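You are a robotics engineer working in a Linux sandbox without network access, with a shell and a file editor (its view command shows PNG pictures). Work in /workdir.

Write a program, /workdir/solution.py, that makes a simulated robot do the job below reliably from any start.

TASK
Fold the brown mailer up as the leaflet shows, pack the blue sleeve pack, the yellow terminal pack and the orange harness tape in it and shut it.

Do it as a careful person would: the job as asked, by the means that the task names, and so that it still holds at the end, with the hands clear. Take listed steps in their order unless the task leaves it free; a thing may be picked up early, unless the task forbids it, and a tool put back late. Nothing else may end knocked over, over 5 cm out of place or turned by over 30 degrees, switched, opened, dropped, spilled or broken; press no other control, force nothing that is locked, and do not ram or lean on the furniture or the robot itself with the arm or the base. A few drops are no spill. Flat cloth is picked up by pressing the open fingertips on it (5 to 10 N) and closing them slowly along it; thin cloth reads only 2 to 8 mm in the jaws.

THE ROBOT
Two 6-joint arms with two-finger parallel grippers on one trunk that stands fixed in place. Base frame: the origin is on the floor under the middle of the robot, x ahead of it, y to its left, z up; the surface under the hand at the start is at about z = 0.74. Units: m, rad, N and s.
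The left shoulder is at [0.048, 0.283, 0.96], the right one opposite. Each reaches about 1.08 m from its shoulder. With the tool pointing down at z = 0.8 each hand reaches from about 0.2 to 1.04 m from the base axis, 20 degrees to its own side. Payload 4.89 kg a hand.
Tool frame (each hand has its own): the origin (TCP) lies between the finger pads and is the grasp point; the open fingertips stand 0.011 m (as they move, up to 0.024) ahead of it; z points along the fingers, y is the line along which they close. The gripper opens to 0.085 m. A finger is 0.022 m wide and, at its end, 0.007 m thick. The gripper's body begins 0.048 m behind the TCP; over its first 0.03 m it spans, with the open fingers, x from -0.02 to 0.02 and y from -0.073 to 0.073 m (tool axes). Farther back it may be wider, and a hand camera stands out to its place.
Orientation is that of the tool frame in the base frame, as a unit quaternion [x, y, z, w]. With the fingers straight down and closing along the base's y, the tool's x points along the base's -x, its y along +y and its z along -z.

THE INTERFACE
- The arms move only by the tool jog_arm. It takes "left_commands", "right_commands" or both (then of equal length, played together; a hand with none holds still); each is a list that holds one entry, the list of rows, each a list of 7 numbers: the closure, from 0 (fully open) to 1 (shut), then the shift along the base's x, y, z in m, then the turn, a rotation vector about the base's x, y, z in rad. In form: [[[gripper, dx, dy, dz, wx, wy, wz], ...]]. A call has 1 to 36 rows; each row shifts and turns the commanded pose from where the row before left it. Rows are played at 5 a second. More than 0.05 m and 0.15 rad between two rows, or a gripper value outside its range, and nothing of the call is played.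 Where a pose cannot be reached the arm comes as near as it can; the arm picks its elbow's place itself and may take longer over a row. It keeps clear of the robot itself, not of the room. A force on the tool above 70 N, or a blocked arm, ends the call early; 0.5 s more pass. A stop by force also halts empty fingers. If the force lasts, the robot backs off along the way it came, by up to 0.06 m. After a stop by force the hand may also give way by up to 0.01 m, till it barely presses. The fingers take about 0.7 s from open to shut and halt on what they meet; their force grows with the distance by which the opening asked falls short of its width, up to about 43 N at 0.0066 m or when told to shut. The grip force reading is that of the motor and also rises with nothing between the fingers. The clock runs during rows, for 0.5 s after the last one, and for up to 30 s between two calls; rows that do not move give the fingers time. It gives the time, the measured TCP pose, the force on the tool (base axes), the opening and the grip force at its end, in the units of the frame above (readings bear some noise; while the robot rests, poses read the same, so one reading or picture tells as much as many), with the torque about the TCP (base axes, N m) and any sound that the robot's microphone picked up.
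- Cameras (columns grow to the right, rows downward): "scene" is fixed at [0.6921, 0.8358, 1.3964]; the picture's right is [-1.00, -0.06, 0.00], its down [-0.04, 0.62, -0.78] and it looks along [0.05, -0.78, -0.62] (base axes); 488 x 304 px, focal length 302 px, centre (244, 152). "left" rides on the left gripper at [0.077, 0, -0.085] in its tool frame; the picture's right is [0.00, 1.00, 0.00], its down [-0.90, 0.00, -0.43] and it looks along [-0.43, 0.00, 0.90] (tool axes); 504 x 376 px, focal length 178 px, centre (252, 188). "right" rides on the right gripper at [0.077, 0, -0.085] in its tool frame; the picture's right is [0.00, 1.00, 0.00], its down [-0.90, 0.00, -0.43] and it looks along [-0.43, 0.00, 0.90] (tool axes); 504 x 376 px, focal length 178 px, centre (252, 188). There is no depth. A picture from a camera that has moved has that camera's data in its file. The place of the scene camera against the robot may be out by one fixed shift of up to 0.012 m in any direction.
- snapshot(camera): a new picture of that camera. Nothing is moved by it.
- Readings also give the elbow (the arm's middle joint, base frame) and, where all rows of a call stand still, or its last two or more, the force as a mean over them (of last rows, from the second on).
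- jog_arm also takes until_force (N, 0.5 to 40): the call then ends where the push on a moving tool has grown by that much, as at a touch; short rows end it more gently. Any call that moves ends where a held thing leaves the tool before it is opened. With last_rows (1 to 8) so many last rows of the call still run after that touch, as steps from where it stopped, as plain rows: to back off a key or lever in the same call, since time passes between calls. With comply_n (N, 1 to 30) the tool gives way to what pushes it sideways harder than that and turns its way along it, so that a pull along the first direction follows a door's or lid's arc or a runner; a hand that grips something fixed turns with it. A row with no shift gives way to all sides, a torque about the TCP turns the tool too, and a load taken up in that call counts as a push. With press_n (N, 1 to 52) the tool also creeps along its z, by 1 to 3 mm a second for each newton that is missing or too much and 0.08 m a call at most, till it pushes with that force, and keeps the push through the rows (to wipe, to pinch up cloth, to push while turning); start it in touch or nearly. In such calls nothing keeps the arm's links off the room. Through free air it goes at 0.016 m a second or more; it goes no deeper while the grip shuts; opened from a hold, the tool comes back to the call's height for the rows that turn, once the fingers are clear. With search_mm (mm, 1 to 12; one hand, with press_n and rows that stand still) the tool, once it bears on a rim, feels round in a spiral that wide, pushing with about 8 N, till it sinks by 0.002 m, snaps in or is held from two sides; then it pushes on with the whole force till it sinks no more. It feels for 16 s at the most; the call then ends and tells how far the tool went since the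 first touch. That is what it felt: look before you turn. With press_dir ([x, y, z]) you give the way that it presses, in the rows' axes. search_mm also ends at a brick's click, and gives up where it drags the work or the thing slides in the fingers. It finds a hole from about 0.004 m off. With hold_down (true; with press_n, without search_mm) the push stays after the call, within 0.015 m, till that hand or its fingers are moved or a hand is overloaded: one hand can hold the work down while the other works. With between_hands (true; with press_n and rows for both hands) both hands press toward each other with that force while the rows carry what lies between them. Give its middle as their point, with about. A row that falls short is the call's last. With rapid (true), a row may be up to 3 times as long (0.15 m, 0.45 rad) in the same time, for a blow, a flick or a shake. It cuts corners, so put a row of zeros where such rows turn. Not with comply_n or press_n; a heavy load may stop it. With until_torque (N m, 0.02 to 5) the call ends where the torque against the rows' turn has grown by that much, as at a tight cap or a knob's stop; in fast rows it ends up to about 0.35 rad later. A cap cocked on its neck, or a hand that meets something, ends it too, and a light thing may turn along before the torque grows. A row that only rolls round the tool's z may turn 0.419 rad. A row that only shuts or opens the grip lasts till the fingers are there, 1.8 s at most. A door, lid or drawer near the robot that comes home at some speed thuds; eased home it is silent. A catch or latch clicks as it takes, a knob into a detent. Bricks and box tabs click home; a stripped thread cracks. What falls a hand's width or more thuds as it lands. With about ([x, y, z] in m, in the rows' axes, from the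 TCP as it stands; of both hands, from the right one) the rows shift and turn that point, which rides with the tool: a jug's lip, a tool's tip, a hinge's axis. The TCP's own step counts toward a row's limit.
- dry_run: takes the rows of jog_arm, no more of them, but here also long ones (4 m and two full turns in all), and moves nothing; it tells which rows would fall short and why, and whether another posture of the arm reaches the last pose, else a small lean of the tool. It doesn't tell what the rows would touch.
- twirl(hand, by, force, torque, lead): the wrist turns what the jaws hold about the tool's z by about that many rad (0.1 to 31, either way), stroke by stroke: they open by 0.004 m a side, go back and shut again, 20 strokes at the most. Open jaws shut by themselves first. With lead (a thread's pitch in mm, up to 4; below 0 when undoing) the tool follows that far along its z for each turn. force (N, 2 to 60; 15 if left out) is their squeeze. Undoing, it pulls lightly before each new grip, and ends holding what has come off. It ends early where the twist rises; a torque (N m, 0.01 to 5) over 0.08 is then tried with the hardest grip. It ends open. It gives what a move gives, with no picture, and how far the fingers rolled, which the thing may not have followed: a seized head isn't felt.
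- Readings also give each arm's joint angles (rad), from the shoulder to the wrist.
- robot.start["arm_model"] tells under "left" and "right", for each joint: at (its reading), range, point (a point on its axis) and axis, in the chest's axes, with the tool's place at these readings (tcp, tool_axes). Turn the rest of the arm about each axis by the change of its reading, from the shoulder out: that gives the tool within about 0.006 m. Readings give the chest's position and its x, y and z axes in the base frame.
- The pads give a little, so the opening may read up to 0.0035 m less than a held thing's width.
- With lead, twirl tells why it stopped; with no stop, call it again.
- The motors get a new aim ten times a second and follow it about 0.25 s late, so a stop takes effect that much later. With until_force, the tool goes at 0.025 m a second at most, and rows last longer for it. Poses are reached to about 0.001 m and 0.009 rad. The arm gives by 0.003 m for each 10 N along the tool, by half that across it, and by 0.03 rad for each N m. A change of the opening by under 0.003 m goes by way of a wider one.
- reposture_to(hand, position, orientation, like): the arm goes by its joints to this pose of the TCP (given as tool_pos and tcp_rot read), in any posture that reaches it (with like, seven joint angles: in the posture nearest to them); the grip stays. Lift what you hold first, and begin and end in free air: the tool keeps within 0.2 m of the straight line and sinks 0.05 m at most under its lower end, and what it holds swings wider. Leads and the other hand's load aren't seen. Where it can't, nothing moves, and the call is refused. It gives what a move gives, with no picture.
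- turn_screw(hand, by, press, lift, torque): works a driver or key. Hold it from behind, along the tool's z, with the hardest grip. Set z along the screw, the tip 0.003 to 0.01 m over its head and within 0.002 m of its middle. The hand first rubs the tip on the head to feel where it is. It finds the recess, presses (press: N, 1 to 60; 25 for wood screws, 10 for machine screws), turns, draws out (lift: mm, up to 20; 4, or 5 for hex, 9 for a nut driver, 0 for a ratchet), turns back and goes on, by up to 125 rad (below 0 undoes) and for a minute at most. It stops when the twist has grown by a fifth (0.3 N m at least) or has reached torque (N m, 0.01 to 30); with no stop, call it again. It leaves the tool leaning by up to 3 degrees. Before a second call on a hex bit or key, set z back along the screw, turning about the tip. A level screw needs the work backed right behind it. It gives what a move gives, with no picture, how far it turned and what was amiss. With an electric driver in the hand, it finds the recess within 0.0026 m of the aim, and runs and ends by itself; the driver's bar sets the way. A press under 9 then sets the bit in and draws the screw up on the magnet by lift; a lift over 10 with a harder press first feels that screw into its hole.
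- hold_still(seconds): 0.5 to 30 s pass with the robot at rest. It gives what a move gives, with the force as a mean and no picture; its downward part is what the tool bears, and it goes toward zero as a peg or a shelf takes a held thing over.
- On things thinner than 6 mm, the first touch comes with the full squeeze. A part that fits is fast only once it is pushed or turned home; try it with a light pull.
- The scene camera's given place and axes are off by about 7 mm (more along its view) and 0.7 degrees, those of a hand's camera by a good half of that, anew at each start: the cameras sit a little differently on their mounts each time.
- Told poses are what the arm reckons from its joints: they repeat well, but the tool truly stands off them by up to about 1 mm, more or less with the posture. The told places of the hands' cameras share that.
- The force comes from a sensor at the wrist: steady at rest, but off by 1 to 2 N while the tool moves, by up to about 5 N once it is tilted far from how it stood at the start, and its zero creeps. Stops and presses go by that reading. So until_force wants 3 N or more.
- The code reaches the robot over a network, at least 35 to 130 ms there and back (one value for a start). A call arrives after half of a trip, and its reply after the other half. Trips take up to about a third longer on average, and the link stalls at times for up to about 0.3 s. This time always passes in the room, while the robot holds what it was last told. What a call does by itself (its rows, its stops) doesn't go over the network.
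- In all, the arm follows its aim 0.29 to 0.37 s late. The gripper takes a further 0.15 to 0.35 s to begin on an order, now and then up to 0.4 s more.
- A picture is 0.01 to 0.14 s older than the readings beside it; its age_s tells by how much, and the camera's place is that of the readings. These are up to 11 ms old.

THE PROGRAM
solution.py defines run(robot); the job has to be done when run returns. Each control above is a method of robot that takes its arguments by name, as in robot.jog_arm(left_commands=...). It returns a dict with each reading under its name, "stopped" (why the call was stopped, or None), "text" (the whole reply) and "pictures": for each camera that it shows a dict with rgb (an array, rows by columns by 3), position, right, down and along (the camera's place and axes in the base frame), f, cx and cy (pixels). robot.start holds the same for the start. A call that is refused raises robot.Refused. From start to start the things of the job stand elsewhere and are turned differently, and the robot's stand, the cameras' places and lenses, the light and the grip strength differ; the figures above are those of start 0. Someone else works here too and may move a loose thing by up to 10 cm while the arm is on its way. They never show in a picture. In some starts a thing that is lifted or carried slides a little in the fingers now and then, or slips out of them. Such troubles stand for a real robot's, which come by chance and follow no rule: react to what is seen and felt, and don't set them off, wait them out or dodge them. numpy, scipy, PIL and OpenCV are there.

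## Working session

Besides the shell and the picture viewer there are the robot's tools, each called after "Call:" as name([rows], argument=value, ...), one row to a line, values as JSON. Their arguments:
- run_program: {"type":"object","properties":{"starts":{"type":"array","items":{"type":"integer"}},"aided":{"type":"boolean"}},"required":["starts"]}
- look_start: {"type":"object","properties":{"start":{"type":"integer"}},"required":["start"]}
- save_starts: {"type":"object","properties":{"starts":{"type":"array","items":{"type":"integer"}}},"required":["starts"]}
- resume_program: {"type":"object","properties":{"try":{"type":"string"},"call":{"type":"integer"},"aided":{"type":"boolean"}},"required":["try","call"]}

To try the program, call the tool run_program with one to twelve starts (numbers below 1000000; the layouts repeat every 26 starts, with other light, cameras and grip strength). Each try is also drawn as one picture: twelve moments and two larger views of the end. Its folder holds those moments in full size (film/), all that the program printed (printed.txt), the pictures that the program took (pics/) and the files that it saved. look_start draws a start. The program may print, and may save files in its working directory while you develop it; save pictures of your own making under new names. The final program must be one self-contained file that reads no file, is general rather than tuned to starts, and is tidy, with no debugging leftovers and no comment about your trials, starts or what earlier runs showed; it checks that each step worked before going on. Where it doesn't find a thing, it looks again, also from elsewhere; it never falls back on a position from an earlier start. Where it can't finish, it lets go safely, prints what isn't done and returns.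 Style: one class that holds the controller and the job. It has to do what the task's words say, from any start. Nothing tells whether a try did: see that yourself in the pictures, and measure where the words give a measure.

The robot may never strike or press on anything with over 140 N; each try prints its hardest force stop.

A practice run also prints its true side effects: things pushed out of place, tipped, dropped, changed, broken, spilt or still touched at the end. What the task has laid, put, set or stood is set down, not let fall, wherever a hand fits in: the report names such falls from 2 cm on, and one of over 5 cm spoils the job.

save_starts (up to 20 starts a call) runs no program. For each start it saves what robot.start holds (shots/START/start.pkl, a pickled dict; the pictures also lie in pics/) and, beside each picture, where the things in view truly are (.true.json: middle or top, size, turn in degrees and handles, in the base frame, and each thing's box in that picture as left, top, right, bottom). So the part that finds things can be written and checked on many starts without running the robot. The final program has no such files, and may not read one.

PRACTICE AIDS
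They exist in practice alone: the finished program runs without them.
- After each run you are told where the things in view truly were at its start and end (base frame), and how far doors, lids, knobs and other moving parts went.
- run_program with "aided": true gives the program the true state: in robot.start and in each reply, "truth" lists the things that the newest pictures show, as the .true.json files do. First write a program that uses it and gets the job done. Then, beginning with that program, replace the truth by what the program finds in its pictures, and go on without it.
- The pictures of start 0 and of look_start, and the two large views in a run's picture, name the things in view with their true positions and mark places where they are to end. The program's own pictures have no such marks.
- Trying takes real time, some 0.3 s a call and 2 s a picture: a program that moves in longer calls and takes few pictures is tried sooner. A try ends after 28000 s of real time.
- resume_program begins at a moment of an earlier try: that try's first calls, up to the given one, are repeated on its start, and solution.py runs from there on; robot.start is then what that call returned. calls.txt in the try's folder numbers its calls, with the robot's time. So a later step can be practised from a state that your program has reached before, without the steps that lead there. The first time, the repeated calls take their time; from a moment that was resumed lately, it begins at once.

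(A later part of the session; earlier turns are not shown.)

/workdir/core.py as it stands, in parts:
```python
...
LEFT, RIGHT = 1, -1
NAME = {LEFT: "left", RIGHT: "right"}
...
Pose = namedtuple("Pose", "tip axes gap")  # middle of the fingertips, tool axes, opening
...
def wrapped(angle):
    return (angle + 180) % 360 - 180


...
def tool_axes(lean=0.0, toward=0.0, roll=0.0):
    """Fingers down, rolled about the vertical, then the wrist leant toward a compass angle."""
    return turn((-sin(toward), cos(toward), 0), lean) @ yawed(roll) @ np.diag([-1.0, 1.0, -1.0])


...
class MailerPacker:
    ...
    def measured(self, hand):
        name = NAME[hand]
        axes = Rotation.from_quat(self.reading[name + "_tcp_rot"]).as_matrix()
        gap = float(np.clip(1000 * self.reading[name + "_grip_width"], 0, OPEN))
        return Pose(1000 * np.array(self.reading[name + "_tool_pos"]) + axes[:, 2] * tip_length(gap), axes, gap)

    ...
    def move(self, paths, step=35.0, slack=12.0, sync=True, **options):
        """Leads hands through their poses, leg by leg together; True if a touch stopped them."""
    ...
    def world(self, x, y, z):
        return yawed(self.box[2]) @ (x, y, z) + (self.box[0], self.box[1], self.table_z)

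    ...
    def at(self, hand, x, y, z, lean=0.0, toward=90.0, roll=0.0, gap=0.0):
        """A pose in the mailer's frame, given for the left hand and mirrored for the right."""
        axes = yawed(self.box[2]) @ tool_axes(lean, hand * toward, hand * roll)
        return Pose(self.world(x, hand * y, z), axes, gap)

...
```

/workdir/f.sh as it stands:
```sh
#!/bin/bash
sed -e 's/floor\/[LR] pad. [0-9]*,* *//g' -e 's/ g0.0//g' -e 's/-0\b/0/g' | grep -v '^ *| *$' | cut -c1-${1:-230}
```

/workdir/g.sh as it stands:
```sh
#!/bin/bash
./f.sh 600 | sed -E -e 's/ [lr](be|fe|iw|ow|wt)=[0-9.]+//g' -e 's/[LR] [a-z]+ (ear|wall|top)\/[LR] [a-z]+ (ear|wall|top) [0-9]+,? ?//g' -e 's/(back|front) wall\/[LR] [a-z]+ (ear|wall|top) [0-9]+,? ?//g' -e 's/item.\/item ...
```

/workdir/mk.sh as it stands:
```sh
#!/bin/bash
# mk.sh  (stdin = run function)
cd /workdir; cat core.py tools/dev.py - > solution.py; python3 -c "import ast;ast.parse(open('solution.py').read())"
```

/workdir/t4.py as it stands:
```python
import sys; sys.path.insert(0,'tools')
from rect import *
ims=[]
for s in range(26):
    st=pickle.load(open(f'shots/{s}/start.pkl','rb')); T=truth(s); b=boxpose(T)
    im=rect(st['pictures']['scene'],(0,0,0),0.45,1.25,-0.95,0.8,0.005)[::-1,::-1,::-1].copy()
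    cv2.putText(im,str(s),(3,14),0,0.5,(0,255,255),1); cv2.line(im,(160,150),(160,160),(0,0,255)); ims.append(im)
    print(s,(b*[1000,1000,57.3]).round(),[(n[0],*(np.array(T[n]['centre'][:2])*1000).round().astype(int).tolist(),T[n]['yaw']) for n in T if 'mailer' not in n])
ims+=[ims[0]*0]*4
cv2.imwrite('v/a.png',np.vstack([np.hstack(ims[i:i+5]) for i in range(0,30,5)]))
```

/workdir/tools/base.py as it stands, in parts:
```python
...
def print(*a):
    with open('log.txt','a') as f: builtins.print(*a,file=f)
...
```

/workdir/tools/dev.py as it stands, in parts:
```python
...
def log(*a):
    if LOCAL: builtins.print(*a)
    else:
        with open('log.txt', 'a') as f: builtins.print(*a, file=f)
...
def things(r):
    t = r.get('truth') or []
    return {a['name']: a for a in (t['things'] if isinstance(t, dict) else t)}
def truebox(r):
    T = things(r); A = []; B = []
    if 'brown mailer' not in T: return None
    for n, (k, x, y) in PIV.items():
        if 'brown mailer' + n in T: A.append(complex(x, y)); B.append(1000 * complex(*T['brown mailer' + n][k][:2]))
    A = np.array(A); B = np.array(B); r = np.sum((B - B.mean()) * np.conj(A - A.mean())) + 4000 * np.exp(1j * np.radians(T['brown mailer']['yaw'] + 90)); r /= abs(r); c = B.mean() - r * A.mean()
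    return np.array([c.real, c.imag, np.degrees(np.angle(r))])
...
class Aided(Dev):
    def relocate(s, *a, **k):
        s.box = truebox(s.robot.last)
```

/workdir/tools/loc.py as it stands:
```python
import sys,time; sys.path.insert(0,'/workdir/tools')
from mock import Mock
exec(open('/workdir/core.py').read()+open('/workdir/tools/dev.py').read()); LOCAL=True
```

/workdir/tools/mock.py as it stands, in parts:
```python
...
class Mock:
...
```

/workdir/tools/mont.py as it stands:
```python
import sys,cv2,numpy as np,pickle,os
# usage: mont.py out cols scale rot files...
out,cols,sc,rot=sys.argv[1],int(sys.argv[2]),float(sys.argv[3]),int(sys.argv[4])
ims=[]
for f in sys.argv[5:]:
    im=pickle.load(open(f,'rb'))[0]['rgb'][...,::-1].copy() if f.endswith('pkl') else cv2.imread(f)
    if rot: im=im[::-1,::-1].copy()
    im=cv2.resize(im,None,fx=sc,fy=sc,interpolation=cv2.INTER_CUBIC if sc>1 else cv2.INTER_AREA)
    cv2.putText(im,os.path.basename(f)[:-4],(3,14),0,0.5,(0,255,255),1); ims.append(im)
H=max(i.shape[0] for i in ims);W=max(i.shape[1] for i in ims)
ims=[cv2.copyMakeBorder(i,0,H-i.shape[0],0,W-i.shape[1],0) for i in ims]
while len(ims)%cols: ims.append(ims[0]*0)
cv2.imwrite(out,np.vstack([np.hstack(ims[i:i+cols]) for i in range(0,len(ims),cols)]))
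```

```bash
cd /workdir; python3 t4.py; cat tools/mock.py; cat t3.py
```

```text
0 [727.  23.  26.] [('b', 754, 434, 41.0), ('y', 924, -123, 168.0), ('o', 732, -353, 7.0)]
1 [ 764. -126.  -16.] [('b', 1012, 83, 118.0), ('y', 1005, -354, 11.0), ('o', 713, -513, -16.0)]
2 [731. -42. -14.] [('b', 862, 287, -65.0), ('y', 623, -355, -109.0), ('o', 676, -494, 104.0)]
3 [724.  38. -22.] [('b', 675, 374, -159.0), ('y', 652, -265, -108.0), ('o', 833, -218, -38.0)]
4 [788. -49.  37.] [('b', 876, 299, -41.0), ('y', 927, -375, -172.0), ('o', 777, -291, 98.0)]
5 [741.  -1.  36.] [('b', 762, 284, -112.0), ('y', 680, -233, -70.0), ('o', 660, -376, -72.0)]
6 [738. -83.   6.] [('b', 763, 316, -154.0), ('y', 846, -463, 12.0), ('o', 714, -407, -173.0)]
7 [745.  41. -35.] [('b', 658, 361, 86.0), ('y', 830, -337, 24.0), ('o', 841, -234, 50.0)]
8 [751.  61. -19.] [('b', 899, 350, -35.0), ('y', 876, -245, 12.0), ('o', 751, -292, -158.0)]
9 [ 772. -196. -143.] [('b', 915, 26, 148.0), ('y', 709, -593, -173.0), ('o', 1004, -521, 103.0)]
10 [714. 111. -10.] [('b', 761, 471, 88.0), ('y', 705, -299, 55.0), ('o', 948, -112, 75.0)]
11 [731. -26. -13.] [('b', 819, 307, 158.0), ('y', 742, -363, 141.0), ('o', 939, -245, 139.0)]
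12 [725.  45.  11.] [('b', 782, 357, -61.0), ('y', 887, -320, -3.0), ('o', 628, -164, 85.0)]
13 [ 733. -170.   -7.] [('b', 820, 227, -88.0), ('y', 869, -369, 10.0), ('o', 633, -385, 61.0)]
14 [723.  27.  21.] [('b', 990, 336, -35.0), ('y', 902, -186, 57.0), ('o', 696, -337, 41.0)]
15 [867.  -7. 151.] [('b', 790, 284, 91.0), ('y', 739, -364, 156.0), ('o', 687, -477, 146.0)]
16 [ 858.  -61. -150.] [('b', 936, 318, -115.0), ('y', 837, -354, 96.0), ('o', 751, -360, -144.0)]
17 [696. -21.   1.] [('b', 676, 415, 129.0), ('y', 832, -243, 36.0), ('o', 677, -351, 63.0)]
18 [730. -14.  -0.] [('b', 973, 308, 7.0), ('y', 853, -217, 128.0), ('o', 625, -249, -116.0)]
19 [729.  57. -23.] [('b', 907, 381, -17.0), ('y', 767, -278, 27.0), ('o', 637, -253, -8.0)]
20 [ 817. -171. -146.] [('b', 832, 104, 170.0), ('y', 791, -446, 172.0), ('o', 743, -576, 60.0)]
21 [717. -24.   6.] [('b', 796, 400, 132.0), ('y', 835, -436, -148.0), ('o', 880, -278, 21.0)]
22 [741. -48. -20.] [('b', 738, 305, 146.0), ('y', 701, -337, 172.0), ('o', 882, -363, 42.0)]
23 [729.  12.  10.] [('b', 847, 343, 155.0), ('y', 785, -329, 106.0), ('o', 894, -223, 169.0)]
24 [729.  33.  19.] [('b', 873, 346, -65.0), ('y', 896, -296, 107.0), ('o', 709, -341, -122.0)]
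25 [727. -73.  10.] [('b', 916, 247, 158.0), ('y', 919, -292, 113.0), ('o', 706, -461, -86.0)]
"""Rough local stand-in for the robot and the mailer, for drafting moves."""
import numpy as np, mujoco, cv2, pickle
from scipy.spatial.transform import Rotation as Rot
from scipy.spatial import ConvexHull
rad=np.radians
H=('left','right')
def mir(P): return [(x,-y) for x,y in P]
def sym(P): return P+mir(P)
EAR=[(54.5,90),(54.5,135.5),(104,135.5),(120,110),(120,90)]
WING=[(126,82),(127,92),(131,103),(138,114),(150,127),(168,141),(193,141),(215,82)]
PAN={'front wall':(None,(-51.5,0),(0,1,0),sym([(-51.5,90),(-122,90)]),180),
 'back wall':(None,(51.5,0),(0,-1,0),sym([(51.5,90),(122.3,90)]),180),
 'lid':('back wall',(122.3,0),(0,-1,0),sym([(122.3,82),(221.9,82)]),164),
 'tuck flap':('lid',(221.9,0),(0,-1,0),sym([(221.9,77),(268,77),(280,71),(286,58)]),154)}
for n,s in (('left',1),('right',-1)):
    f=(lambda P:P) if s>0 else mir
    PAN[n+' front ear']=('front wall',(-88,90*s),(s,0,0),f([(-x,y) for x,y in EAR]),66)
    PAN[n+' back ear']=('back wall',(88,90*s),(s,0,0),f(EAR),66)
    PAN[n+' lid wing']=('lid',(170,82*s),(s,0,0),f(WING),89)
    PAN[n+' outer wall']=(None,(0,93.2*s),(s,0,0),f([(-52,93.2),(52,93.2),(52,164.4),(-52,164.4)]),104)
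    PAN[n+' wall top']=(n+' outer wall',(0,164.4*s),(s,0,0),f([(-48.5,164.4),(48.5,164.4),(48.5,171.2),(-48.5,171.2)]),50)
    PAN[n+' inner wall']=(n+' wall top',(0,171.2*s),(s,0,0),f([(-48.5,171.2),(48.5,171.2),(45,239.5),(-45,239.5)]),50)
def v(*a): return ' '.join('%.5f'%(x/1000) for x in a)
def xml(box,edge,items):
    A=''
    def kids(par,o):
        nonlocal A; out=''
        for n,(p,piv,ax,P,L) in PAN.items():
            if p!=par: continue
            A+=f'<mesh name="{n}" vertex="{" ".join(v(x-piv[0],y-piv[1],z) for x,y in P for z in (-1.5,1.5))}"/>'
            hi=100 if ('top' in n or 'inner' in n) else 178
            out+=f'<body name="{n}" pos="{v(piv[0]-o[0],piv[1]-o[1],0)}"><joint name="{n}" axis="{ax[0]} {ax[1]} {ax[2]}" range="-120 {hi}" damping="{0.00004*L}" armature="0.00004" frictionloss="{0.018*L/180}" solimpfriction="0.99 0.999 0.001"/><geom name="{n}" class="c" type="mesh" mesh="{n}"/>{kids(n,piv)}</body>'
        return out
    B=f'<body name="floor" pos="{box[0]} {box[1]} 0.7415" euler="0 0 {np.degrees(box[2])}"><freejoint/><geom name="floor" class="c" type="box" size="{v(51.5,93.2,1.5)}"/>{kids(None,(0,0))}</body>'
    G=E=X=''
    for h in H:
        F=''
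        for k,e in (('a',0),('b',180)):
            F+=f'''<body euler="0 0 {e}" gravcomp="1"><body pos="{v(0,13.2,-77.5)}" gravcomp="1"><joint name="{h}{k}1" axis="1 0 0" armature="0.002" damping="0.1"/><geom name="{h} link{k}" class="g{h}" type="box" pos="{v(0,18.5,22)}" euler="-40.06 0 0" size="{v(19,5,31)}"/>
            <body pos="{v(0,37,44)}" gravcomp="1"><joint name="{h}{k}2" axis="-1 0 0" armature="0.002"/><geom name="{h} pad{k}" class="g{h}" type="box" pos="{v(0,-5.4,25.8)}" size="{v(11,2.25,18.75)}"/><geom name="{h} foll{k}" class="g{h}" type="box" pos="{v(0,0.7,15)}" size="{v(7,3.8,23.5)}"/><geom name="{h} heel{k}" class="g{h}" type="box" pos="{v(0,9,-3.2)}" euler="-20 0 0" size="{v(13.5,15,5.5)}"/></body></body>
            <body pos="{v(0,30.6,-83.5)}" gravcomp="1"><joint name="{h}{k}3" axis="1 0 0" armature="0.002"/><geom size="0.004" contype="0" conaffinity="0"/><body pos="{v(0,31.5,-4.1)}" gravcomp="1"><geom name="{h} knuckle{k}" class="g{h}" type="box" pos="{v(0,3,23.8)}" euler="-7.3 0 0" size="{v(13.5,5.5,29)}"/></body></body></body>'''
            for j in '123':
                if k+j!='a1': E+=f'<joint joint1="{h}{k}{j}" joint2="{h}a1" solref="0.003 1" solimp="0.99 0.999 0.001"/>'
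        G+=f'''<body name="{h}" gravcomp="1"><freejoint name="{h}"/><inertial pos="0 0 0" mass="1" diaginertia="0.004 0.004 0.004"/>{F}
        <geom name="{h} palm" class="g{h}" type="box" pos="{v(0,0,-78)}" size="{v(20,30,25)}"/><geom name="{h} body" class="g{h}" type="cylinder" pos="{v(0,0,-195)}" size="{v(39,95)}"/>
        <geom name="{h} plug" class="g{h}" type="box" pos="{v(-40,0,-102)}" size="{v(14,15,18)}"/><geom name="{h} cam" class="g{h}" type="box" pos="{v(83,0,-98)}" euler="0 -25.5 0" size="{v(12,15,12)}"/><geom name="{h} stalk" class="g{h}" type="box" pos="{v(55,0,-114)}" euler="0 -25.5 0" size="{v(20,5,4)}"/></body>'''
        X+=f'<position name="{h}" joint="{h}a1" kp="80" forcerange="-4.5 4.5"/>'
    I=''
    for i,(p,sz) in enumerate(items): I+=f'<body pos="{box[0]+p[0]/1000} {box[1]+p[1]/1000} {0.74+p[2]/1000}"><freejoint/><geom name="item{i}" type="box" size="{v(*sz)}" mass="0.025" rgba="0.2 0.3 0.9 1" friction="0.45"/></body>'
    return f'''<mujoco><option timestep="0.001" integrator="implicitfast" cone="elliptic" impratio="10"/>
    <default><geom solref="0.003 1" solimp="0.95 0.99 0.001" contype="1" conaffinity="7" friction="0.45"/><default class="c"><geom density="170" rgba="0.72 0.55 0.35 1"/></default>
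    <default class="gleft"><geom contype="2" conaffinity="5" priority="1" friction="0.56" rgba="0.3 0.3 0.35 1" density="500"/></default><default class="gright"><geom contype="4" conaffinity="3" priority="1" friction="0.56" rgba="0.3 0.4 0.3 1" density="500"/></default></default>
    <asset>{A}</asset><worldbody><geom name="table" type="box" pos="{edge+0.3} 0 0.7275" size="0.3 0.6 0.0125" rgba="0.85 0.85 0.85 1"/>{B}{G}{I}</worldbody><equality>{E}</equality><actuator>{X}</actuator></mujoco>'''
class Arm:
    def __init__(s,m):
        k=[0,1,3,4,5,6]; s.at=np.array(m['at'])[k]; s.pt=np.array(m['point'])[k]+[0,0,0.96]; s.ax=np.array(m['axis'])[k]; s.rng=np.array(m['range'])[k]
        s.tcp=np.array(m['tcp'])+[0,0,0.96]; s.R=np.array(m['tool_axes']).T; s.q=s.at.copy()
    def fk(s,q):
        R=np.eye(3);t=np.zeros(3);P=[];A=[]; Qs=Rot.from_rotvec(s.ax*(q-s.at)[:,None]).as_matrix()
        for i in range(6):
            P.append(R@s.pt[i]+t);A.append(R@s.ax[i]); t=t+R@(s.pt[i]-Qs[i]@s.pt[i]); R=R@Qs[i]
        return R@s.tcp+t,R@s.R,np.array(P),np.array(A)
    def ik(s,p,R):
        q=s.q
        for i in range(30):
            a,Q,P,A=s.fk(q); e=np.r_[p-a,0.3*Rot.from_matrix(R@Q.T).as_rotvec()]
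            J=np.vstack([np.cross(A,a-P).T,0.3*A.T])
            if np.linalg.norm(e)<2e-4: break
            q=np.clip(q+np.linalg.solve(J.T@J+1e-5*np.eye(6),J.T@e).clip(-.3,.3),s.rng[:,0],s.rng[:,1])
        s.step=np.abs(q-s.q).max(); s.q=q; s.err=np.linalg.norm(e); s.sv=np.linalg.svd(J)[1][-1]
        W=a-Q[:,2]*.242; u=(W-P[4])/.1
        seg=[(P[1],P[2]+P[1]-P[0],.06),(P[2],P[3],.045),(P[3]+(P[3]-P[4])*.2,P[4],.042),(P[4]-u*.035,W,.042),(W-Q[:,2]*.03,a-Q[:,2]*.12,.042)]
        s.sph=np.array([[*(x+(y-x)*t),r] for x,y,r in seg for t in np.linspace(0,1,8)]+[[*(a+Q@o),r] for o,r in (([.083,0,-.098],.02),([0,.05,-.06],.02),([0,-.05,-.06],.02),([0,0,-.03],.025))])
class Mock:
    class Refused(Exception): pass
    def __init__(s,box=(0.62,0,0),edge=0.59,items=(),stiff=1.0):
        s.m=m=mujoco.MjModel.from_xml_string(xml(box,edge,items)); s.d=d=mujoco.MjData(m); s.edge=edge; s.stiff=stiff
        st=pickle.load(open('/workdir/shots/0/start.pkl','rb')); s.arm={h:Arm(st['arm_model'][h]) for h in H}
        s.cmd={h:[np.array(st[h+'_tool_pos']),Rot.from_quat(st[h+'_tcp_rot']).as_matrix(),0.] for h in H}
        s.bid={h:m.body(h).id for h in H}; s.dof={h:m.joint(h).dofadr[0] for h in H}
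        for h in H: s.place(h,*s.cmd[h][:2])
        s.j=np.array([m.joint(n).id for n in PAN]); s.qa=m.jnt_qposadr[s.j]; s.L=np.array([p[4] for p in PAN.values()])/180; s.qmax=np.full(len(PAN),8.)
        s.F={h:np.zeros(3) for h in H}; s.lock=set(); s.touch={}; s.kin={}; s.frames=[]; s.rec=None; s.hold={}; s.t=0
        s.crease(); mujoco.mj_forward(m,d); s.start=s.reply(None); s.start['arm_model']=st['arm_model']
    def place(s,h,p,R):
        a=s.m.joint(h).qposadr[0]; s.d.qpos[a:a+3]=p; s.d.qpos[a+3:a+7]=np.roll(Rot.from_matrix(R).as_quat(),1)
    def preset(s,**kw):
        for i,n in enumerate(PAN):
            k=''.join(w[0] for w in n.split())
            if k in kw: s.d.qpos[s.qa[i]]=rad(kw[k][0]); s.qmax[i]=kw[k][1]
        s.crease(); mujoco.mj_forward(s.m,s.d); s.start.update(s.reply(None))
    def crease(s):
        q=np.degrees(s.d.qpos[s.qa]); s.qmax=np.maximum(s.qmax,q)
        q0=np.interp(s.qmax,[8,27,58,88,126,147,180],[0,9,24,38,62,83,104]); M=np.interp(s.qmax,[8,25,58,88,105],[.2,.27,.22,.17,.145])*s.L*s.stiff
        k=M/rad(s.qmax-q0); names=list(PAN)
        for n in H:
            i=[names.index(n+x) for x in (' outer wall',' wall top',' inner wall')]
            if n not in s.lock and abs(q[i[0]]-90)<4 and q[i].sum()>267: s.lock.add(n)
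            if n in s.lock: q0[i]=90; k[i]=3
        if 'walls' in s.lock: q0[:2]=90; k[:2]=5
        s.m.qpos_spring[s.qa]=rad(q0); s.m.jnt_stiffness[s.j]=k
    def steps(s,aim,n):
        d=s.d; e=np.zeros(3); w=np.zeros(3)
        Q={h:np.roll(Rot.from_matrix(aim[h][1]).as_quat(),1) for h in H}
        for i in range(n):
            for h in H:
                b=s.bid[h]; a=s.dof[h]; R=d.xmat[b].reshape(3,3); x=aim[h][0]+aim[h][3]*(i+1-n)/n-d.xpos[b]
                f=5000*x-2000*R[:,2]*(R[:,2]@x)-120*(d.qvel[a:a+3]-aim[h][3]/(n*.002))
                mujoco.mju_subQuat(e,Q[h],d.xquat[b])
                d.xfrc_applied[b,:3]=f; d.xfrc_applied[b,3:]=R@(33*e-0.7*d.qvel[a+3:a+6]); s.F[h]+=0.03*(-f-s.F[h])
            mujoco.mj_step(s.m,d,2)
        for i,h in enumerate(H): d.ctrl[i]+=np.clip(0.699-np.arcsin((37-42.7*aim[h][2]-(3 if aim[h][2]>.999 else 0))/57.5)-d.ctrl[i],-.025,.025)
        s.crease(); s.t+=n*.002
    def note(s):
        f=np.zeros(6)
        for i,c in enumerate(s.d.contact):
            a,b=sorted([s.m.geom(c.geom1).name,s.m.geom(c.geom2).name]); mujoco.mj_contactForce(s.m,s.d,i,f)
            grip=max(s.m.geom_contype[c.geom1],s.m.geom_contype[c.geom2])>1
            if f[0]>0.1 and (grip or ('table' not in (a,b) and 'floor' not in (a,b))): s.touch[a+'/'+b]=max(s.touch.get(a+'/'+b,0),f[0])
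        def lo(k,x): s.kin[k]=min(s.kin.get(k,1e9),x)
        for h in H:
            A=s.arm[h]; A.ik(*s.cmd[h][:2]); lo(h[0]+'sv',A.sv*1000); lo(h[0]+'lim',np.degrees(np.abs(A.rng-A.q[:,None]).min())); lo(h[0]+'z',1000*(A.sph[8:32,2]-A.sph[8:32,3]).min()-740)
            lo(h[0]+'plate',1000*(np.hypot((A.sph[8:,0]-.145).clip(0),(A.sph[8:,2]-.797).clip(0))-A.sph[8:,3]).min())
            if A.err>1e-3: lo(h+' UNREACHED',-A.err*1000)
        a,b=s.arm['left'].sph,s.arm['right'].sph
        lo('gap',1000*(np.linalg.norm(a[:,None,:3]-b[None,:,:3],axis=2)-a[:,None,3]-b[None,:,3]).min())
        if s.rec and s.t>=s.rec[0]: s.shot('%.1f'%s.t); s.rec[0]=s.t+s.rec[1]
    def jog_arm(s,left_commands=None,right_commands=None,until_force=None,press_n=None,press_dir=None,hold_down=False):
        C={h:np.array(c[0]) for h,c in zip(H,(left_commands,right_commands)) if c}; n=len(next(iter(C.values()))); stop=None
        for c in C.values(): assert len(c)==n<=36 and np.linalg.norm(c[:,1:4],axis=1).max()<=.05 and np.linalg.norm(c[:,4:],axis=1).max()<=.15 and 0<=c[:,0].min() and c[:,0].max()<=1
        F0={h:s.F[h].copy() for h in H}
        for i in range(n+2):
            k=10
            if until_force and i<n: k=max(10,int(max(np.linalg.norm(c[i,1:4]) for c in C.values())/.0005))
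            for j in range(k):
                aim={}
                for h in H:
                    c=s.cmd[h]; dp=np.zeros(3)
                    if h in C and i<n and not stop:
                        r=C[h][i]; dp=r[1:4]/k; c[1]=Rot.from_rotvec(r[4:]/k).as_matrix()@c[1]; c[2]=r[0]
                        if press_n:
                            u=np.array(press_dir,float) if press_dir is not None else c[1][:,2]; dp=dp+u*np.clip(press_n+s.F[h]@u,-15,15)*.002*.02
                        if until_force and np.linalg.norm(dp)>0 and np.linalg.norm(s.F[h]-F0[h])>until_force: stop='stopped (%s hand): touch'%h
                    c[0]=c[0]+dp; aim[h]=c+[dp]
                s.steps(aim,10)
            s.note()
            if stop: break
        return s.reply(stop)
    def hold_still(s,seconds): return s.jog_arm(left_commands=[[[s.cmd['left'][2],0,0,0,0,0,0]]])
    def reply(s,stop):
        d=s.d; r={'stopped':stop,'text':'chest axes','t':s.t,'pictures':{},'chest position':[0,0,.96],'chest axes':np.eye(3).tolist()}
        for h in H:
            b=s.bid[h]; r[h+'_tool_pos']=d.xpos[b].copy(); r[h+'_tcp_rot']=np.roll(d.xquat[b],-1); r[h+'_force']=s.F[h].copy(); r[h+'_joint angles']=np.insert(s.arm[h].q,2,0)
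            r[h+'_grip_width']=max(0,(57.5*np.sin(0.699-d.joint(h+'a1').qpos[0])+5.55)*.002)
        f=d.body('floor'); R=f.xmat.reshape(3,3)
        r['truth']=[{'name':'brown mailer','centre':f.xpos.copy(),'yaw':round(np.degrees(np.arctan2(R[1,0],R[0,0]))-90,1),'tilt':round(np.degrees(np.arccos(min(1,R[2,2]))))}]+[{'name':'brown mailer '+n,'now':np.degrees(d.qpos[a]),'pivot':d.body(n).xpos.copy(),'centre':d.body(n).xipos.copy()} for n,a in zip(PAN,s.qa)]
        return r
    def report(s):
        o='      '+' '.join(f'{k}={x:.0f}' for k,x in s.kin.items() if x<{'sv':60,'lim':15,'z':40,'ap':25,'plate':40}.get(k[1:],0))+' | '+', '.join(f'{k.replace("left","L").replace("right","R")} {x:.0f}' for k,x in s.touch.items()); s.kin={}; s.touch={}; return o
    views=[(200,25)]
    def shot(s,label):
        s.frames.append(np.vstack([s.draw(az,el,label) for az,el in s.views]))
    def draw(s,az,el,label,W=390,Hh=300,sc=850):
        m,d=s.m,s.d; e=np.array([np.cos(rad(az))*np.cos(rad(el)),np.sin(rad(az))*np.cos(rad(el)),np.sin(rad(el))]); r=np.cross([0,0,1],e); r/=np.linalg.norm(r); V=np.array([r,np.cross(r,e),e])
        c=np.array([*d.body('floor').xpos[:2],0.85]); im=np.full((Hh,W,3),255,np.uint8); Z=np.full((Hh,W),-1e9); yy,xx=np.mgrid[:Hh,:W]
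            t=m.geom_type[g]; z=m.geom_size[g]
            if t==6: P=np.array([[a,b,k] for a in(-1,1) for b in(-1,1) for k in(-1,1)])*z
            elif t==5: P=np.array([[z[0]*np.cos(a),z[0]*np.sin(a),k*z[1]] for a in np.arange(12)*np.pi/6 for k in(-1,1)])
            elif t==7: i=m.geom_dataid[g]; P=m.mesh_vert[m.mesh_vertadr[i]:][:m.mesh_vertnum[i]]
            else: continue
            P=(P@d.geom_xmat[g].reshape(3,3).T+d.geom_xpos[g]-c)@V.T*sc+[W/2,Hh/2,0]; hull=ConvexHull(P)
            for tri,q in zip(hull.simplices,hull.equations):
                if q[2]<0.02: continue
                k=np.zeros((Hh,W),np.uint8); cv2.fillConvexPoly(k,np.round(P[tri,:2]).astype(np.int32),1); y,x=np.nonzero(k)
                dz=np.clip(-(q[0]*x+q[1]*y+q[3])/q[2],P[tri,2].min(),P[tri,2].max()); ok=dz>Z[y,x]; Z[y[ok],x[ok]]=dz[ok]
                im[y[ok],x[ok]]=np.clip(m.geom_rgba[g][2::-1]*255*(0.75+0.45*(q[:3]@[0.45,-0.6,0.65]))*(0.92+0.06*(g%3)),0,255)
        im[(np.abs(cv2.Laplacian(Z.clip(-999),-1))>6)]=0
        cv2.putText(im,label,(3,14),0,0.5,(0,0,255)); return im
    def save(s,f,cols=5):
        F=s.frames+[s.frames[0]*0]*(-len(s.frames)%cols); cv2.imwrite(f,np.vstack([np.hstack(F[i:i+cols]) for i in range(0,len(F),cols)]))
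exec(open('/workdir/tools/loc.py').read())
r=Mock(box=(0.66,0,0),edge=.565,items=[((0,0,11),(40,25,8)),((0,0,27),(20,20,8)),((-5,0,43),(26,50,8))]); r.lock.add('walls')
r.preset(fw=(90,147),bw=(90,147),**{s+k:(90,100) for s in 'lr' for k in ('ow','wt','iw')},**{s+k:(90,170) for s in 'lr' for k in ('fe','be')}); j=Aided(r); j.relocate(); t=time.time()
r.views=[(250,20)]
try:
    j.move({h:[j.beside(h)._replace(tip=j.beside(h).tip+(0,0,130)),j.beside(h)] for h in NAME}); j.take_side(LEFT); j.fold_flap(RIGHT); j.fold_wing(RIGHT); j.take_side(RIGHT); j.leave_side(LEFT); j.fold_wing(LEFT); j.leave_side(RIGHT); j.hold_side(RIGHT); j.shut_lid(LEFT)
except Failed as e: print(e); j.note('failed')
r.frames=r.frames[-20:]
r.save('v/a.png'); print(time.time()-t,r.t)
```

View /workdir/v/a.png

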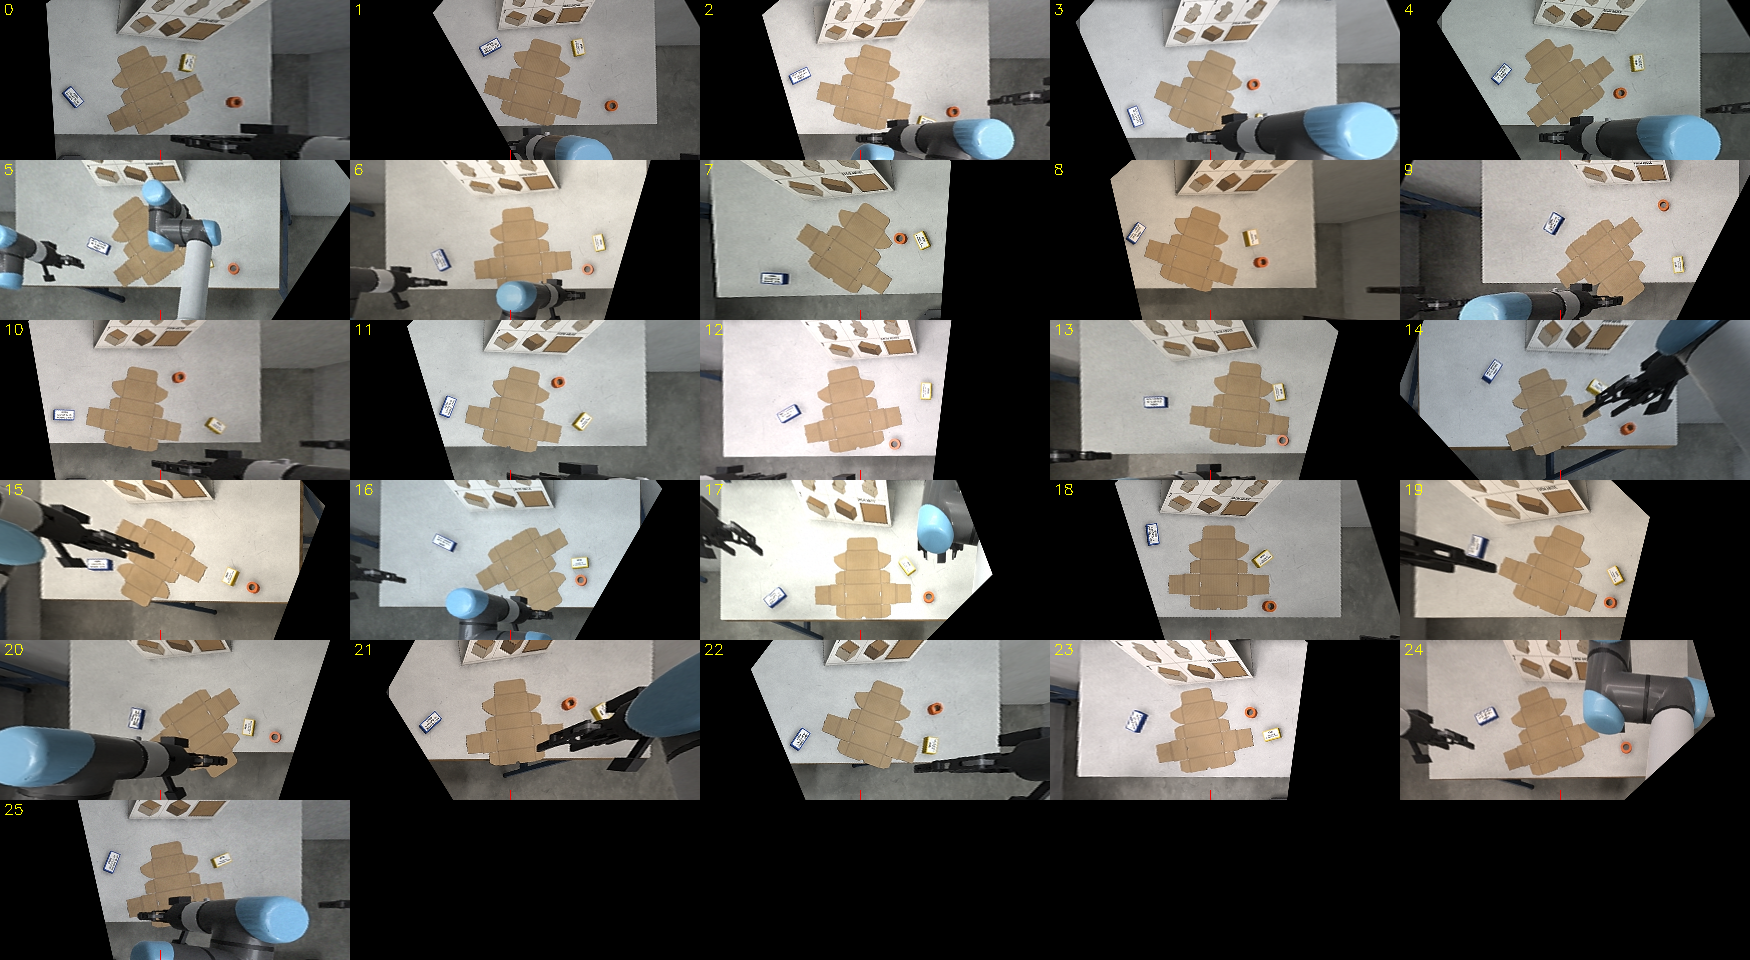

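```bash
cd /workdir; python3 tools/mont.py v/a.png 3 1 0 shots/8/pics/000_left.png shots/8/pics/000_right.png shots/16/pics/000_left.png shots/12/pics/000_left.png shots/17/pics/000_left.png shots/17/pics/000_right.png; ls v; ls runs; ls runs/027*; python3 - <<'E'
import json
d=json.load(open('shots/17/pics/000_left.true.json'))
for t in d['things']:
    if 'mailer ' not in t['name']: print(t)
print([k for k in d])
E
```

```text
a.png
all0.png
all1.png
b.png
s0_left.png
s0_right.png
s0_scene.png
003_start0
004_start18
005_start18
006_start18
007_start18
008_start18
009_start17
010_start17
011_start17
012_start17
013_start17
014_start17
015_start17
016_start17
017_start17
018_start17
019_start17
020_start17
021_start17
022_start17
023_start17
024_start17
025_start17
026_start17
027_start17
calls.txt
film
film.png
log.txt
p004_scene.pkl
p008_scene.pkl
p013_scene.pkl
pics
printed.txt
solution.py
{'name': 'brown mailer', 'centre': [0.696, -0.021, 0.741], 'size': [0.186, 0.103, 0.003], 'yaw': -89.0, 'tilt': 0, 'foot_top_z': [0.74, 0.743], 'box': [76, 124, 176, 174]}
{'name': 'blue sleeve pack', 'centre': [0.676, 0.415, 0.748], 'size': [0.1, 0.052, 0.016], 'yaw': 129.0, 'tilt': 0, 'foot_top_z': [0.74, 0.756], 'box': [302, 115, 357, 165]}
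{'name': 'yellow terminal pack', 'centre': [0.832, -0.243, 0.748], 'size': [0.08, 0.05, 0.016], 'yaw': 36.0, 'tilt': 0, 'foot_top_z': [0.74, 0.756], 'box': [30, 187, 77, 223]}
{'name': 'orange harness tape', 'centre': [0.677, -0.351, 0.748], 'size': [0.054, 0.054, 0.016], 'yaw': 63.0, 'tilt': 0, 'foot_top_z': [0.74, 0.756]}
['time_s', 'things']
```

View /workdir/v/a.png

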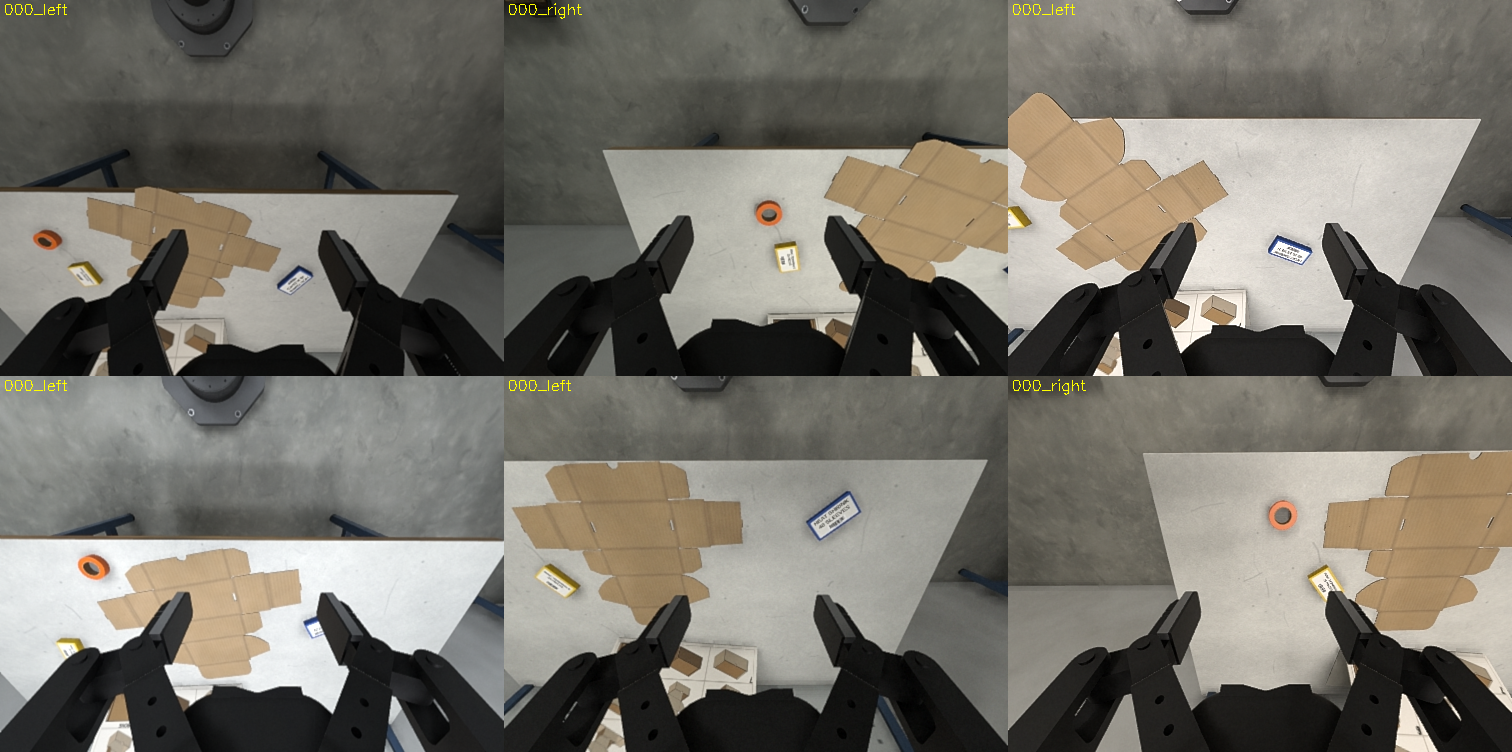

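```bash
cd /workdir; tail -8 runs/024_start17/log.txt | ./f.sh 330; echo; cat runs/025_start17/log.txt | ./g.sh; echo; cat runs/027_start17/log.txt | ./g.sh; cat tools/loc.py; tail -12 runs/025_start17/solution.py
```

```text
[29] seated: L(-51,48,45 g2.9 F0,-1,1) R(-15,-89,20 g9.6 F0,1,2) fw=90 lbe=90 lfe=90 liw=86.3 low=89.6 lwt=93.1 rbe=90 rfe=90 riw=101.5 row=89.8 | d 1.1,0.9,0.1 
[30] above: L(-51,48,45 g2.9 F0,-2,1) R(-15,-88,80 F0,0,1) fw=90 lbe=90 lfe=90 liw=86.3 low=89.6 lwt=93.1 rbe=90 rfe=90 riw=100.4 row=89.7 | d 1.1,0.9,0.1 
   >> 31 heard: click
[31] pressed: L(-51,48,45 g2.9 F0,-1,-1) R(-14,-88,74 F-1,0,5) fw=90 lbe=90 lfe=90 liw=86.3 low=89.6 lwt=93.1 rbe=90 rfe=90 riw=99.1 row=89.7 | d 1.1,0.9,0.1 
[32] pressed: L(-51,48,45 g2.9 F1,-1,-1) R(-15,-87,73 F-2,0,11) fw=90 lbe=90 lfe=90 liw=86.3 low=89.6 lwt=93.1 rbe=90 rfe=90 riw=92.2 row=90.0 | d 1.1,0.9,0.1 
[33] pressed: L(-51,48,45 g2.9 F1,-1,0) R(-14,-87,72 F-2,0,18) fw=90 lbe=90 lfe=90 liw=86.3 low=89.6 lwt=93.1 rbe=90 rfe=90 riw=85.2 row=90.2 | d 1.1,0.9,0.1 
   !! 34 right off [0.4 0.7 -7.9] 0.4 deg [0.4  0.1  0.2] [ 18.  33.   0.  91. 124.  90.  18.]
[34] rolled: L(-51,48,45 g2.9 F0,-1,-1) R(-14,-91,87 F0,0,0) fw=90 lbe=90 lfe=90 liw=86.3 low=89.6 lwt=93.1 rbe=90 rfe=90 riw=85.2 row=89.6 | d 1.1,0.9,0.1 

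[4] side taken: L(-8,89,61 g9.6 F-2,2,12) R(-52,-221,150 F1,-1,0) bw=91 fw=90 | d 0.3,0.8,0.1 
[5] flap pinched: L(-8,89,61 g9.6 F-2,2,12) R(50,-24,205 g3.2 F1,-1,0) bw=91 fw=90 | d 0.3,0.8,0.1 
[6] flap bent: L(-7,89,60 g9.6 F0,0,12) R(17,-25,181 g3.2 F-2,0,-1) bw=90 fw=90 l=2 tf=72 | d 1.9,-2.0,0.3 
[7] flap free: L(-7,89,60 g9.6 F-1,0,12) R(57,-25,219 F1,0,0) bw=90 fw=90 tf=35 | d 1.2,-1.2,0.5 
[8] flap pressed: L(-7,89,60 g9.6 F0,0,10) R(27,-25,133 F-2,0,3) bw=90 fw=90 l=-2 tf=147 | d 1.2,-1.2,0.5 
[9] flap done: L(-7,89,60 g9.6 F-1,1,12) R(20,-200,221 F1,-1,0) bw=89 fw=90 tf=79 | d 1.2,-1.2,0.5 
[11] wing pressed: L(-7,89,60 g9.6 F0,0,12) R(44,-41,116 F-2,0,-1) l=-2 rlw=162 tf=79 | d 0.6,-1.1,0.2 t1
[12] wing done: L(-7,89,60 g9.6 F0,0,12) R(-3,-202,116 F1,-2,-1) bw=85 fw=90 rlw=87 tf=79 | d 0.2,-1.2,0.1 
[14] side taken: L(-7,89,60 g9.6 F0,0,11) R(-8,-91,61 g9.9 F-4,-3,10) rlw=87 | d 0.6,-1.0,0.2 
[18] wing pressed: L(44,41,115 F-2,0,-3) R(-8,-90,61 g9.6 F-1,0,12) llw=160 l=-3 rlw=87 tf=79 | d 0.6,0.1,0.2 
[19] wing done: L(-2,203,116 F0,-2,-1) R(-8,-90,61 g9.6 F-2,-1,13) bw=85 fw=90 llw=86 rlw=87 tf=79 | d 0.9,0.1,0.1 
[23] side held: L(-2,202,116 F0,-2,0) R(0,-91,72 F-3,-3,26) bw=85 fw=90 llw=86 rlw=87 tf=79 | d 0.9,0.1,0.1 
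   !! 25 left off [ 4.7  0.6 18.1] 3.0 deg [ 3.2  1.3 29.9] [ 20.  36.   0.  76. 118.  82. -69.]
FAILED an arm was stopped on its way (out of reach)
[25] failed: L(35,1,172 g59.2 F3,1,30) R(1,-91,72 F0,-3,24) bw=84 fw=90 llw=86 rlw=87 tf=86 | d 1.3,0.1,0.3 

[2] behind: L(30,0,162 g47.3 F1,0,-1) R(0,-91,72 F-3,-3,25) bw=86 fw=90 llw=86 l=6 rlw=87 tf=102 | d 0.3,0.0,0.3 
[4] caged: L(30,0,151 g46.7 F0,0,1) R(0,-91,72 F-2,-3,25) bw=86 fw=90 llw=86 l=6 rlw=87 tf=114 | d 0.3,0.0,0.3 
[5] lid 20: L(9,0,136 g46.7 F2,0,3) R(0,-91,72 F-2,-4,25) bw=91 fw=90 llw=86 l=16 rlw=87 tf=117 | d 0.4,0.2,0.2 
[6] lid 40: L(-4,0,118 g47.3 F1,1,5) R(0,-91,72 F-2,-4,25) bw=91 fw=90 llw=88 l=34 rlw=89 tf=116 | d 0.4,0.2,0.2 
[8] lid 50: L(-10,0,110 g47.3 F0,0,6) R(0,-91,72 F-2,-4,25) bw=91 fw=90 llw=88 l=44 rlw=89 tf=115 | d 0.4,0.2,0.2 
[9] lid 60: L(-14,0,102 g47.3 F-2,0,7) R(0,-91,72 F-1,-4,24) bw=91 fw=90 llw=89 l=55 rlw=89 tf=115 | d 0.4,0.2,0.2 
[10] lid down: L(-56,0,78 g85.0 F2,0,1) R(0,-91,72 F0,-3,25) bw=91 fw=88 llw=89 l=87 rlw=89 tf=93 | d 0.0,0.4,0.5 
[11] lid pressed: L(-54,0,70 g85.0 F3,0,11) R(0,-91,72 F0,-4,24) bw=91 fw=88 llw=89 l=92 rlw=89 tf=88 | d 0.0,0.6,0.5 
   !! 12 left off [-2.4  0.6 -5.1] 1.3 deg [0.4  0.1 0.9] [ 23.  33.   0.  93. 130.  80. -67.]
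[13] lid free: L(-57,0,100 g85.0 F0,0,-1) R(0,-91,72 F-1,-4,24) bw=91 fw=88 llw=89 l=84 rlw=89 tf=95 | d 0.0,0.6,0.5 
import sys,time; sys.path.insert(0,'/workdir/tools')
from mock import Mock
exec(open('/workdir/core.py').read()+open('/workdir/tools/dev.py').read()); LOCAL=True
        return r
class Aided(Dev):
    def relocate(s, *a, **k):
        s.box = truebox(s.robot.last)
def run(robot):
    j=Aided(robot); j.robot.hold_still(seconds=0.5); j.relocate()
    j.reading=j.robot.read; j.aim={h:j.measured(h)._replace(gap=0) for h in NAME}
    j.snaps={'caged':('scene',),'lid 50':('scene',),'lid free':('scene',)}
    try:
        j.move({LEFT:[j.on_front(LEFT,gap=30)]*3+[j.on_front(LEFT,100,30),j.beside(LEFT)]})
        j.take_side(LEFT); j.fold_flap(RIGHT); j.fold_wing(RIGHT); j.take_side(RIGHT); j.leave_side(LEFT); j.fold_wing(LEFT); j.leave_side(RIGHT); j.hold_side(RIGHT); j.shut_lid(LEFT)
    except Failed as e: log('FAILED',e); j.note('failed')
```

```bash
cd /workdir; cat > t5.py <<'E'
exec(open('/workdir/tools/loc.py').read())
r=Mock(box=(0.66,0,0),edge=.565); j=Aided(r); j.relocate()
for gap in (50,53,58,62):
    j.move({LEFT:[j.at(LEFT,0,0,200,gap=gap)]*6})
    m,d=r.m,r.d; tip=j.measured(LEFT).tip; P=[]
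    for g in range(m.ngeom):
        if m.geom(g).name.startswith('left ') and m.geom_contype[g]>1 and m.geom_type[g]==6:
            Q=np.array([[a,b,k] for a in(-1,1) for b in np.linspace(-1,1,15) for k in np.linspace(-1,1,60)])*m.geom_size[g]
            P.append((Q@d.geom_xmat[g].reshape(3,3).T+d.geom_xpos[g])*1000-tip)
    P=np.vstack(P)
    print(gap,[(z,round(P[abs(P[:,2]-z)<1.5][:,1].max())) for z in (2,8,20,30,35,40,45,50,60,70,80,90,100,110)])
E
python3 t5.py
```

```text
50 [(2, 29), (8, 37), (20, 37), (30, 37), (35, 37), (40, 39), (45, 55), (50, 57), (60, 59), (70, 61), (80, 63), (90, 66), (100, 68), (110, 30)]
53 [(2, 31), (8, 39), (20, 39), (30, 39), (35, 39), (40, 41), (45, 57), (50, 59), (60, 60), (70, 62), (80, 64), (90, 66), (100, 68), (110, 30)]
58 [(2, 33), (8, 41), (20, 41), (30, 41), (35, 41), (40, 43), (45, 60), (50, 61), (60, 62), (70, 63), (80, 65), (90, 66), (100, 68), (110, 30)]
62 [(2, 36), (8, 43), (20, 43), (30, 43), (35, 43), (40, 46), (45, 62), (50, 63), (60, 63), (70, 64), (80, 66), (90, 67), (100, 68), (110, 30)]
```

```bash
cd /workdir; python3 - <<'E'
import pickle,numpy as np
np.set_printoptions(precision=3,suppress=True)
for s in (0,9):
    st=pickle.load(open(f'shots/{s}/start.pkl','rb'))
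    m=st['arm_model']['left']; print(np.array(m['point']),np.array(m['axis']),np.degrees(m['range']).round(), st['chest position'])
E
./mk.sh <<'E'
def run(robot):
    j=Aided(robot); T=things(robot.start)
    def both():
        for h in NAME: j.robot.snapshot(camera=NAME[h]); T.update(things(j.robot.last))
    j.move({h:[j.at(h,680,220,320)]*2 for h in NAME}); both()
    b=truebox({'truth':list(T.values())}); j.box=b; c=j.world(50,0,0); j.box=np.array([min(c[0],780),c[1],0])
    j.move({h:[j.at(h,-20,150,220,roll=-90)]*2 for h in NAME}); both()
    j.move({h:[j.at(h,0,130,140,roll=-170)]*2 for h in NAME}); both()
    j.move({h:[j.at(h,0,130,140,roll=0)._replace(axes=tool_axes(0,0,-h*90)),j.at(h,0,130,140,roll=0),j.at(h,0,130,140,roll=0)] for h in NAME}); both()
    j.box=np.zeros(3); j.move({h:[j.at(h,650,350,200)] for h in NAME})
    for n,t in list(T.items()):
        if 'mailer' in n: continue
        h=LEFT if n[0]=='b' else RIGHT; p=np.array(t['centre'])*1000; r=wrapped(2*t['yaw'])/2
        far=np.hypot(p[0]-60,p[1]-h*420)>880
        try:
            j.move({h:[Pose(p+(0,0,62),tool_axes(25 if far else 8,r+180,r),85)]*3})
        except Failed as e: log(e)
        j.robot.snapshot(camera=NAME[h])
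    log(j.robot.dry_run(left_commands=[[[0,0.6,0,0,0,0,0]]]))
E
```

```text
[[0.06  0.42  0.   ]
 [0.048 0.282 0.   ]
 [0.048 0.282 0.   ]
 [0.148 0.405 0.415]
 [0.517 0.373 0.286]
 [0.506 0.247 0.286]
 [0.606 0.238 0.186]] [[ 0.     0.    -1.   ]
 [ 0.087  0.996  0.   ]
 [ 0.     0.     0.   ]
 [ 0.087  0.996  0.   ]
 [-0.087 -0.996  0.   ]
 [ 0.996 -0.087 -0.   ]
 [ 0.     0.001  1.   ]] [[-170.  170.]
 [ -95.  112.]
 [   0.    0.]
 [   2.  164.]
 [ -66.  273.]
 [-170.  170.]
 [-175.  175.]] [-0.0, -0.0001, 0.96]
[[0.06  0.42  0.   ]
 [0.005 0.293 0.   ]
 [0.005 0.293 0.   ]
 [0.169 0.365 0.407]
 [0.516 0.213 0.307]
 [0.466 0.097 0.307]
 [0.557 0.057 0.207]] [[ 0.     0.    -1.   ]
 [ 0.4    0.917  0.   ]
 [ 0.     0.     0.   ]
 [ 0.4    0.917  0.   ]
 [-0.4   -0.917  0.   ]
 [ 0.917 -0.4    0.001]
 [-0.001 -0.     1.   ]] [[-170.  170.]
 [ -95.  112.]
 [   0.    0.]
 [   2.  164.]
 [ -66.  273.]
 [-170.  170.]
 [-175.  175.]] [0.0001, -0.0001, 0.9599]
```

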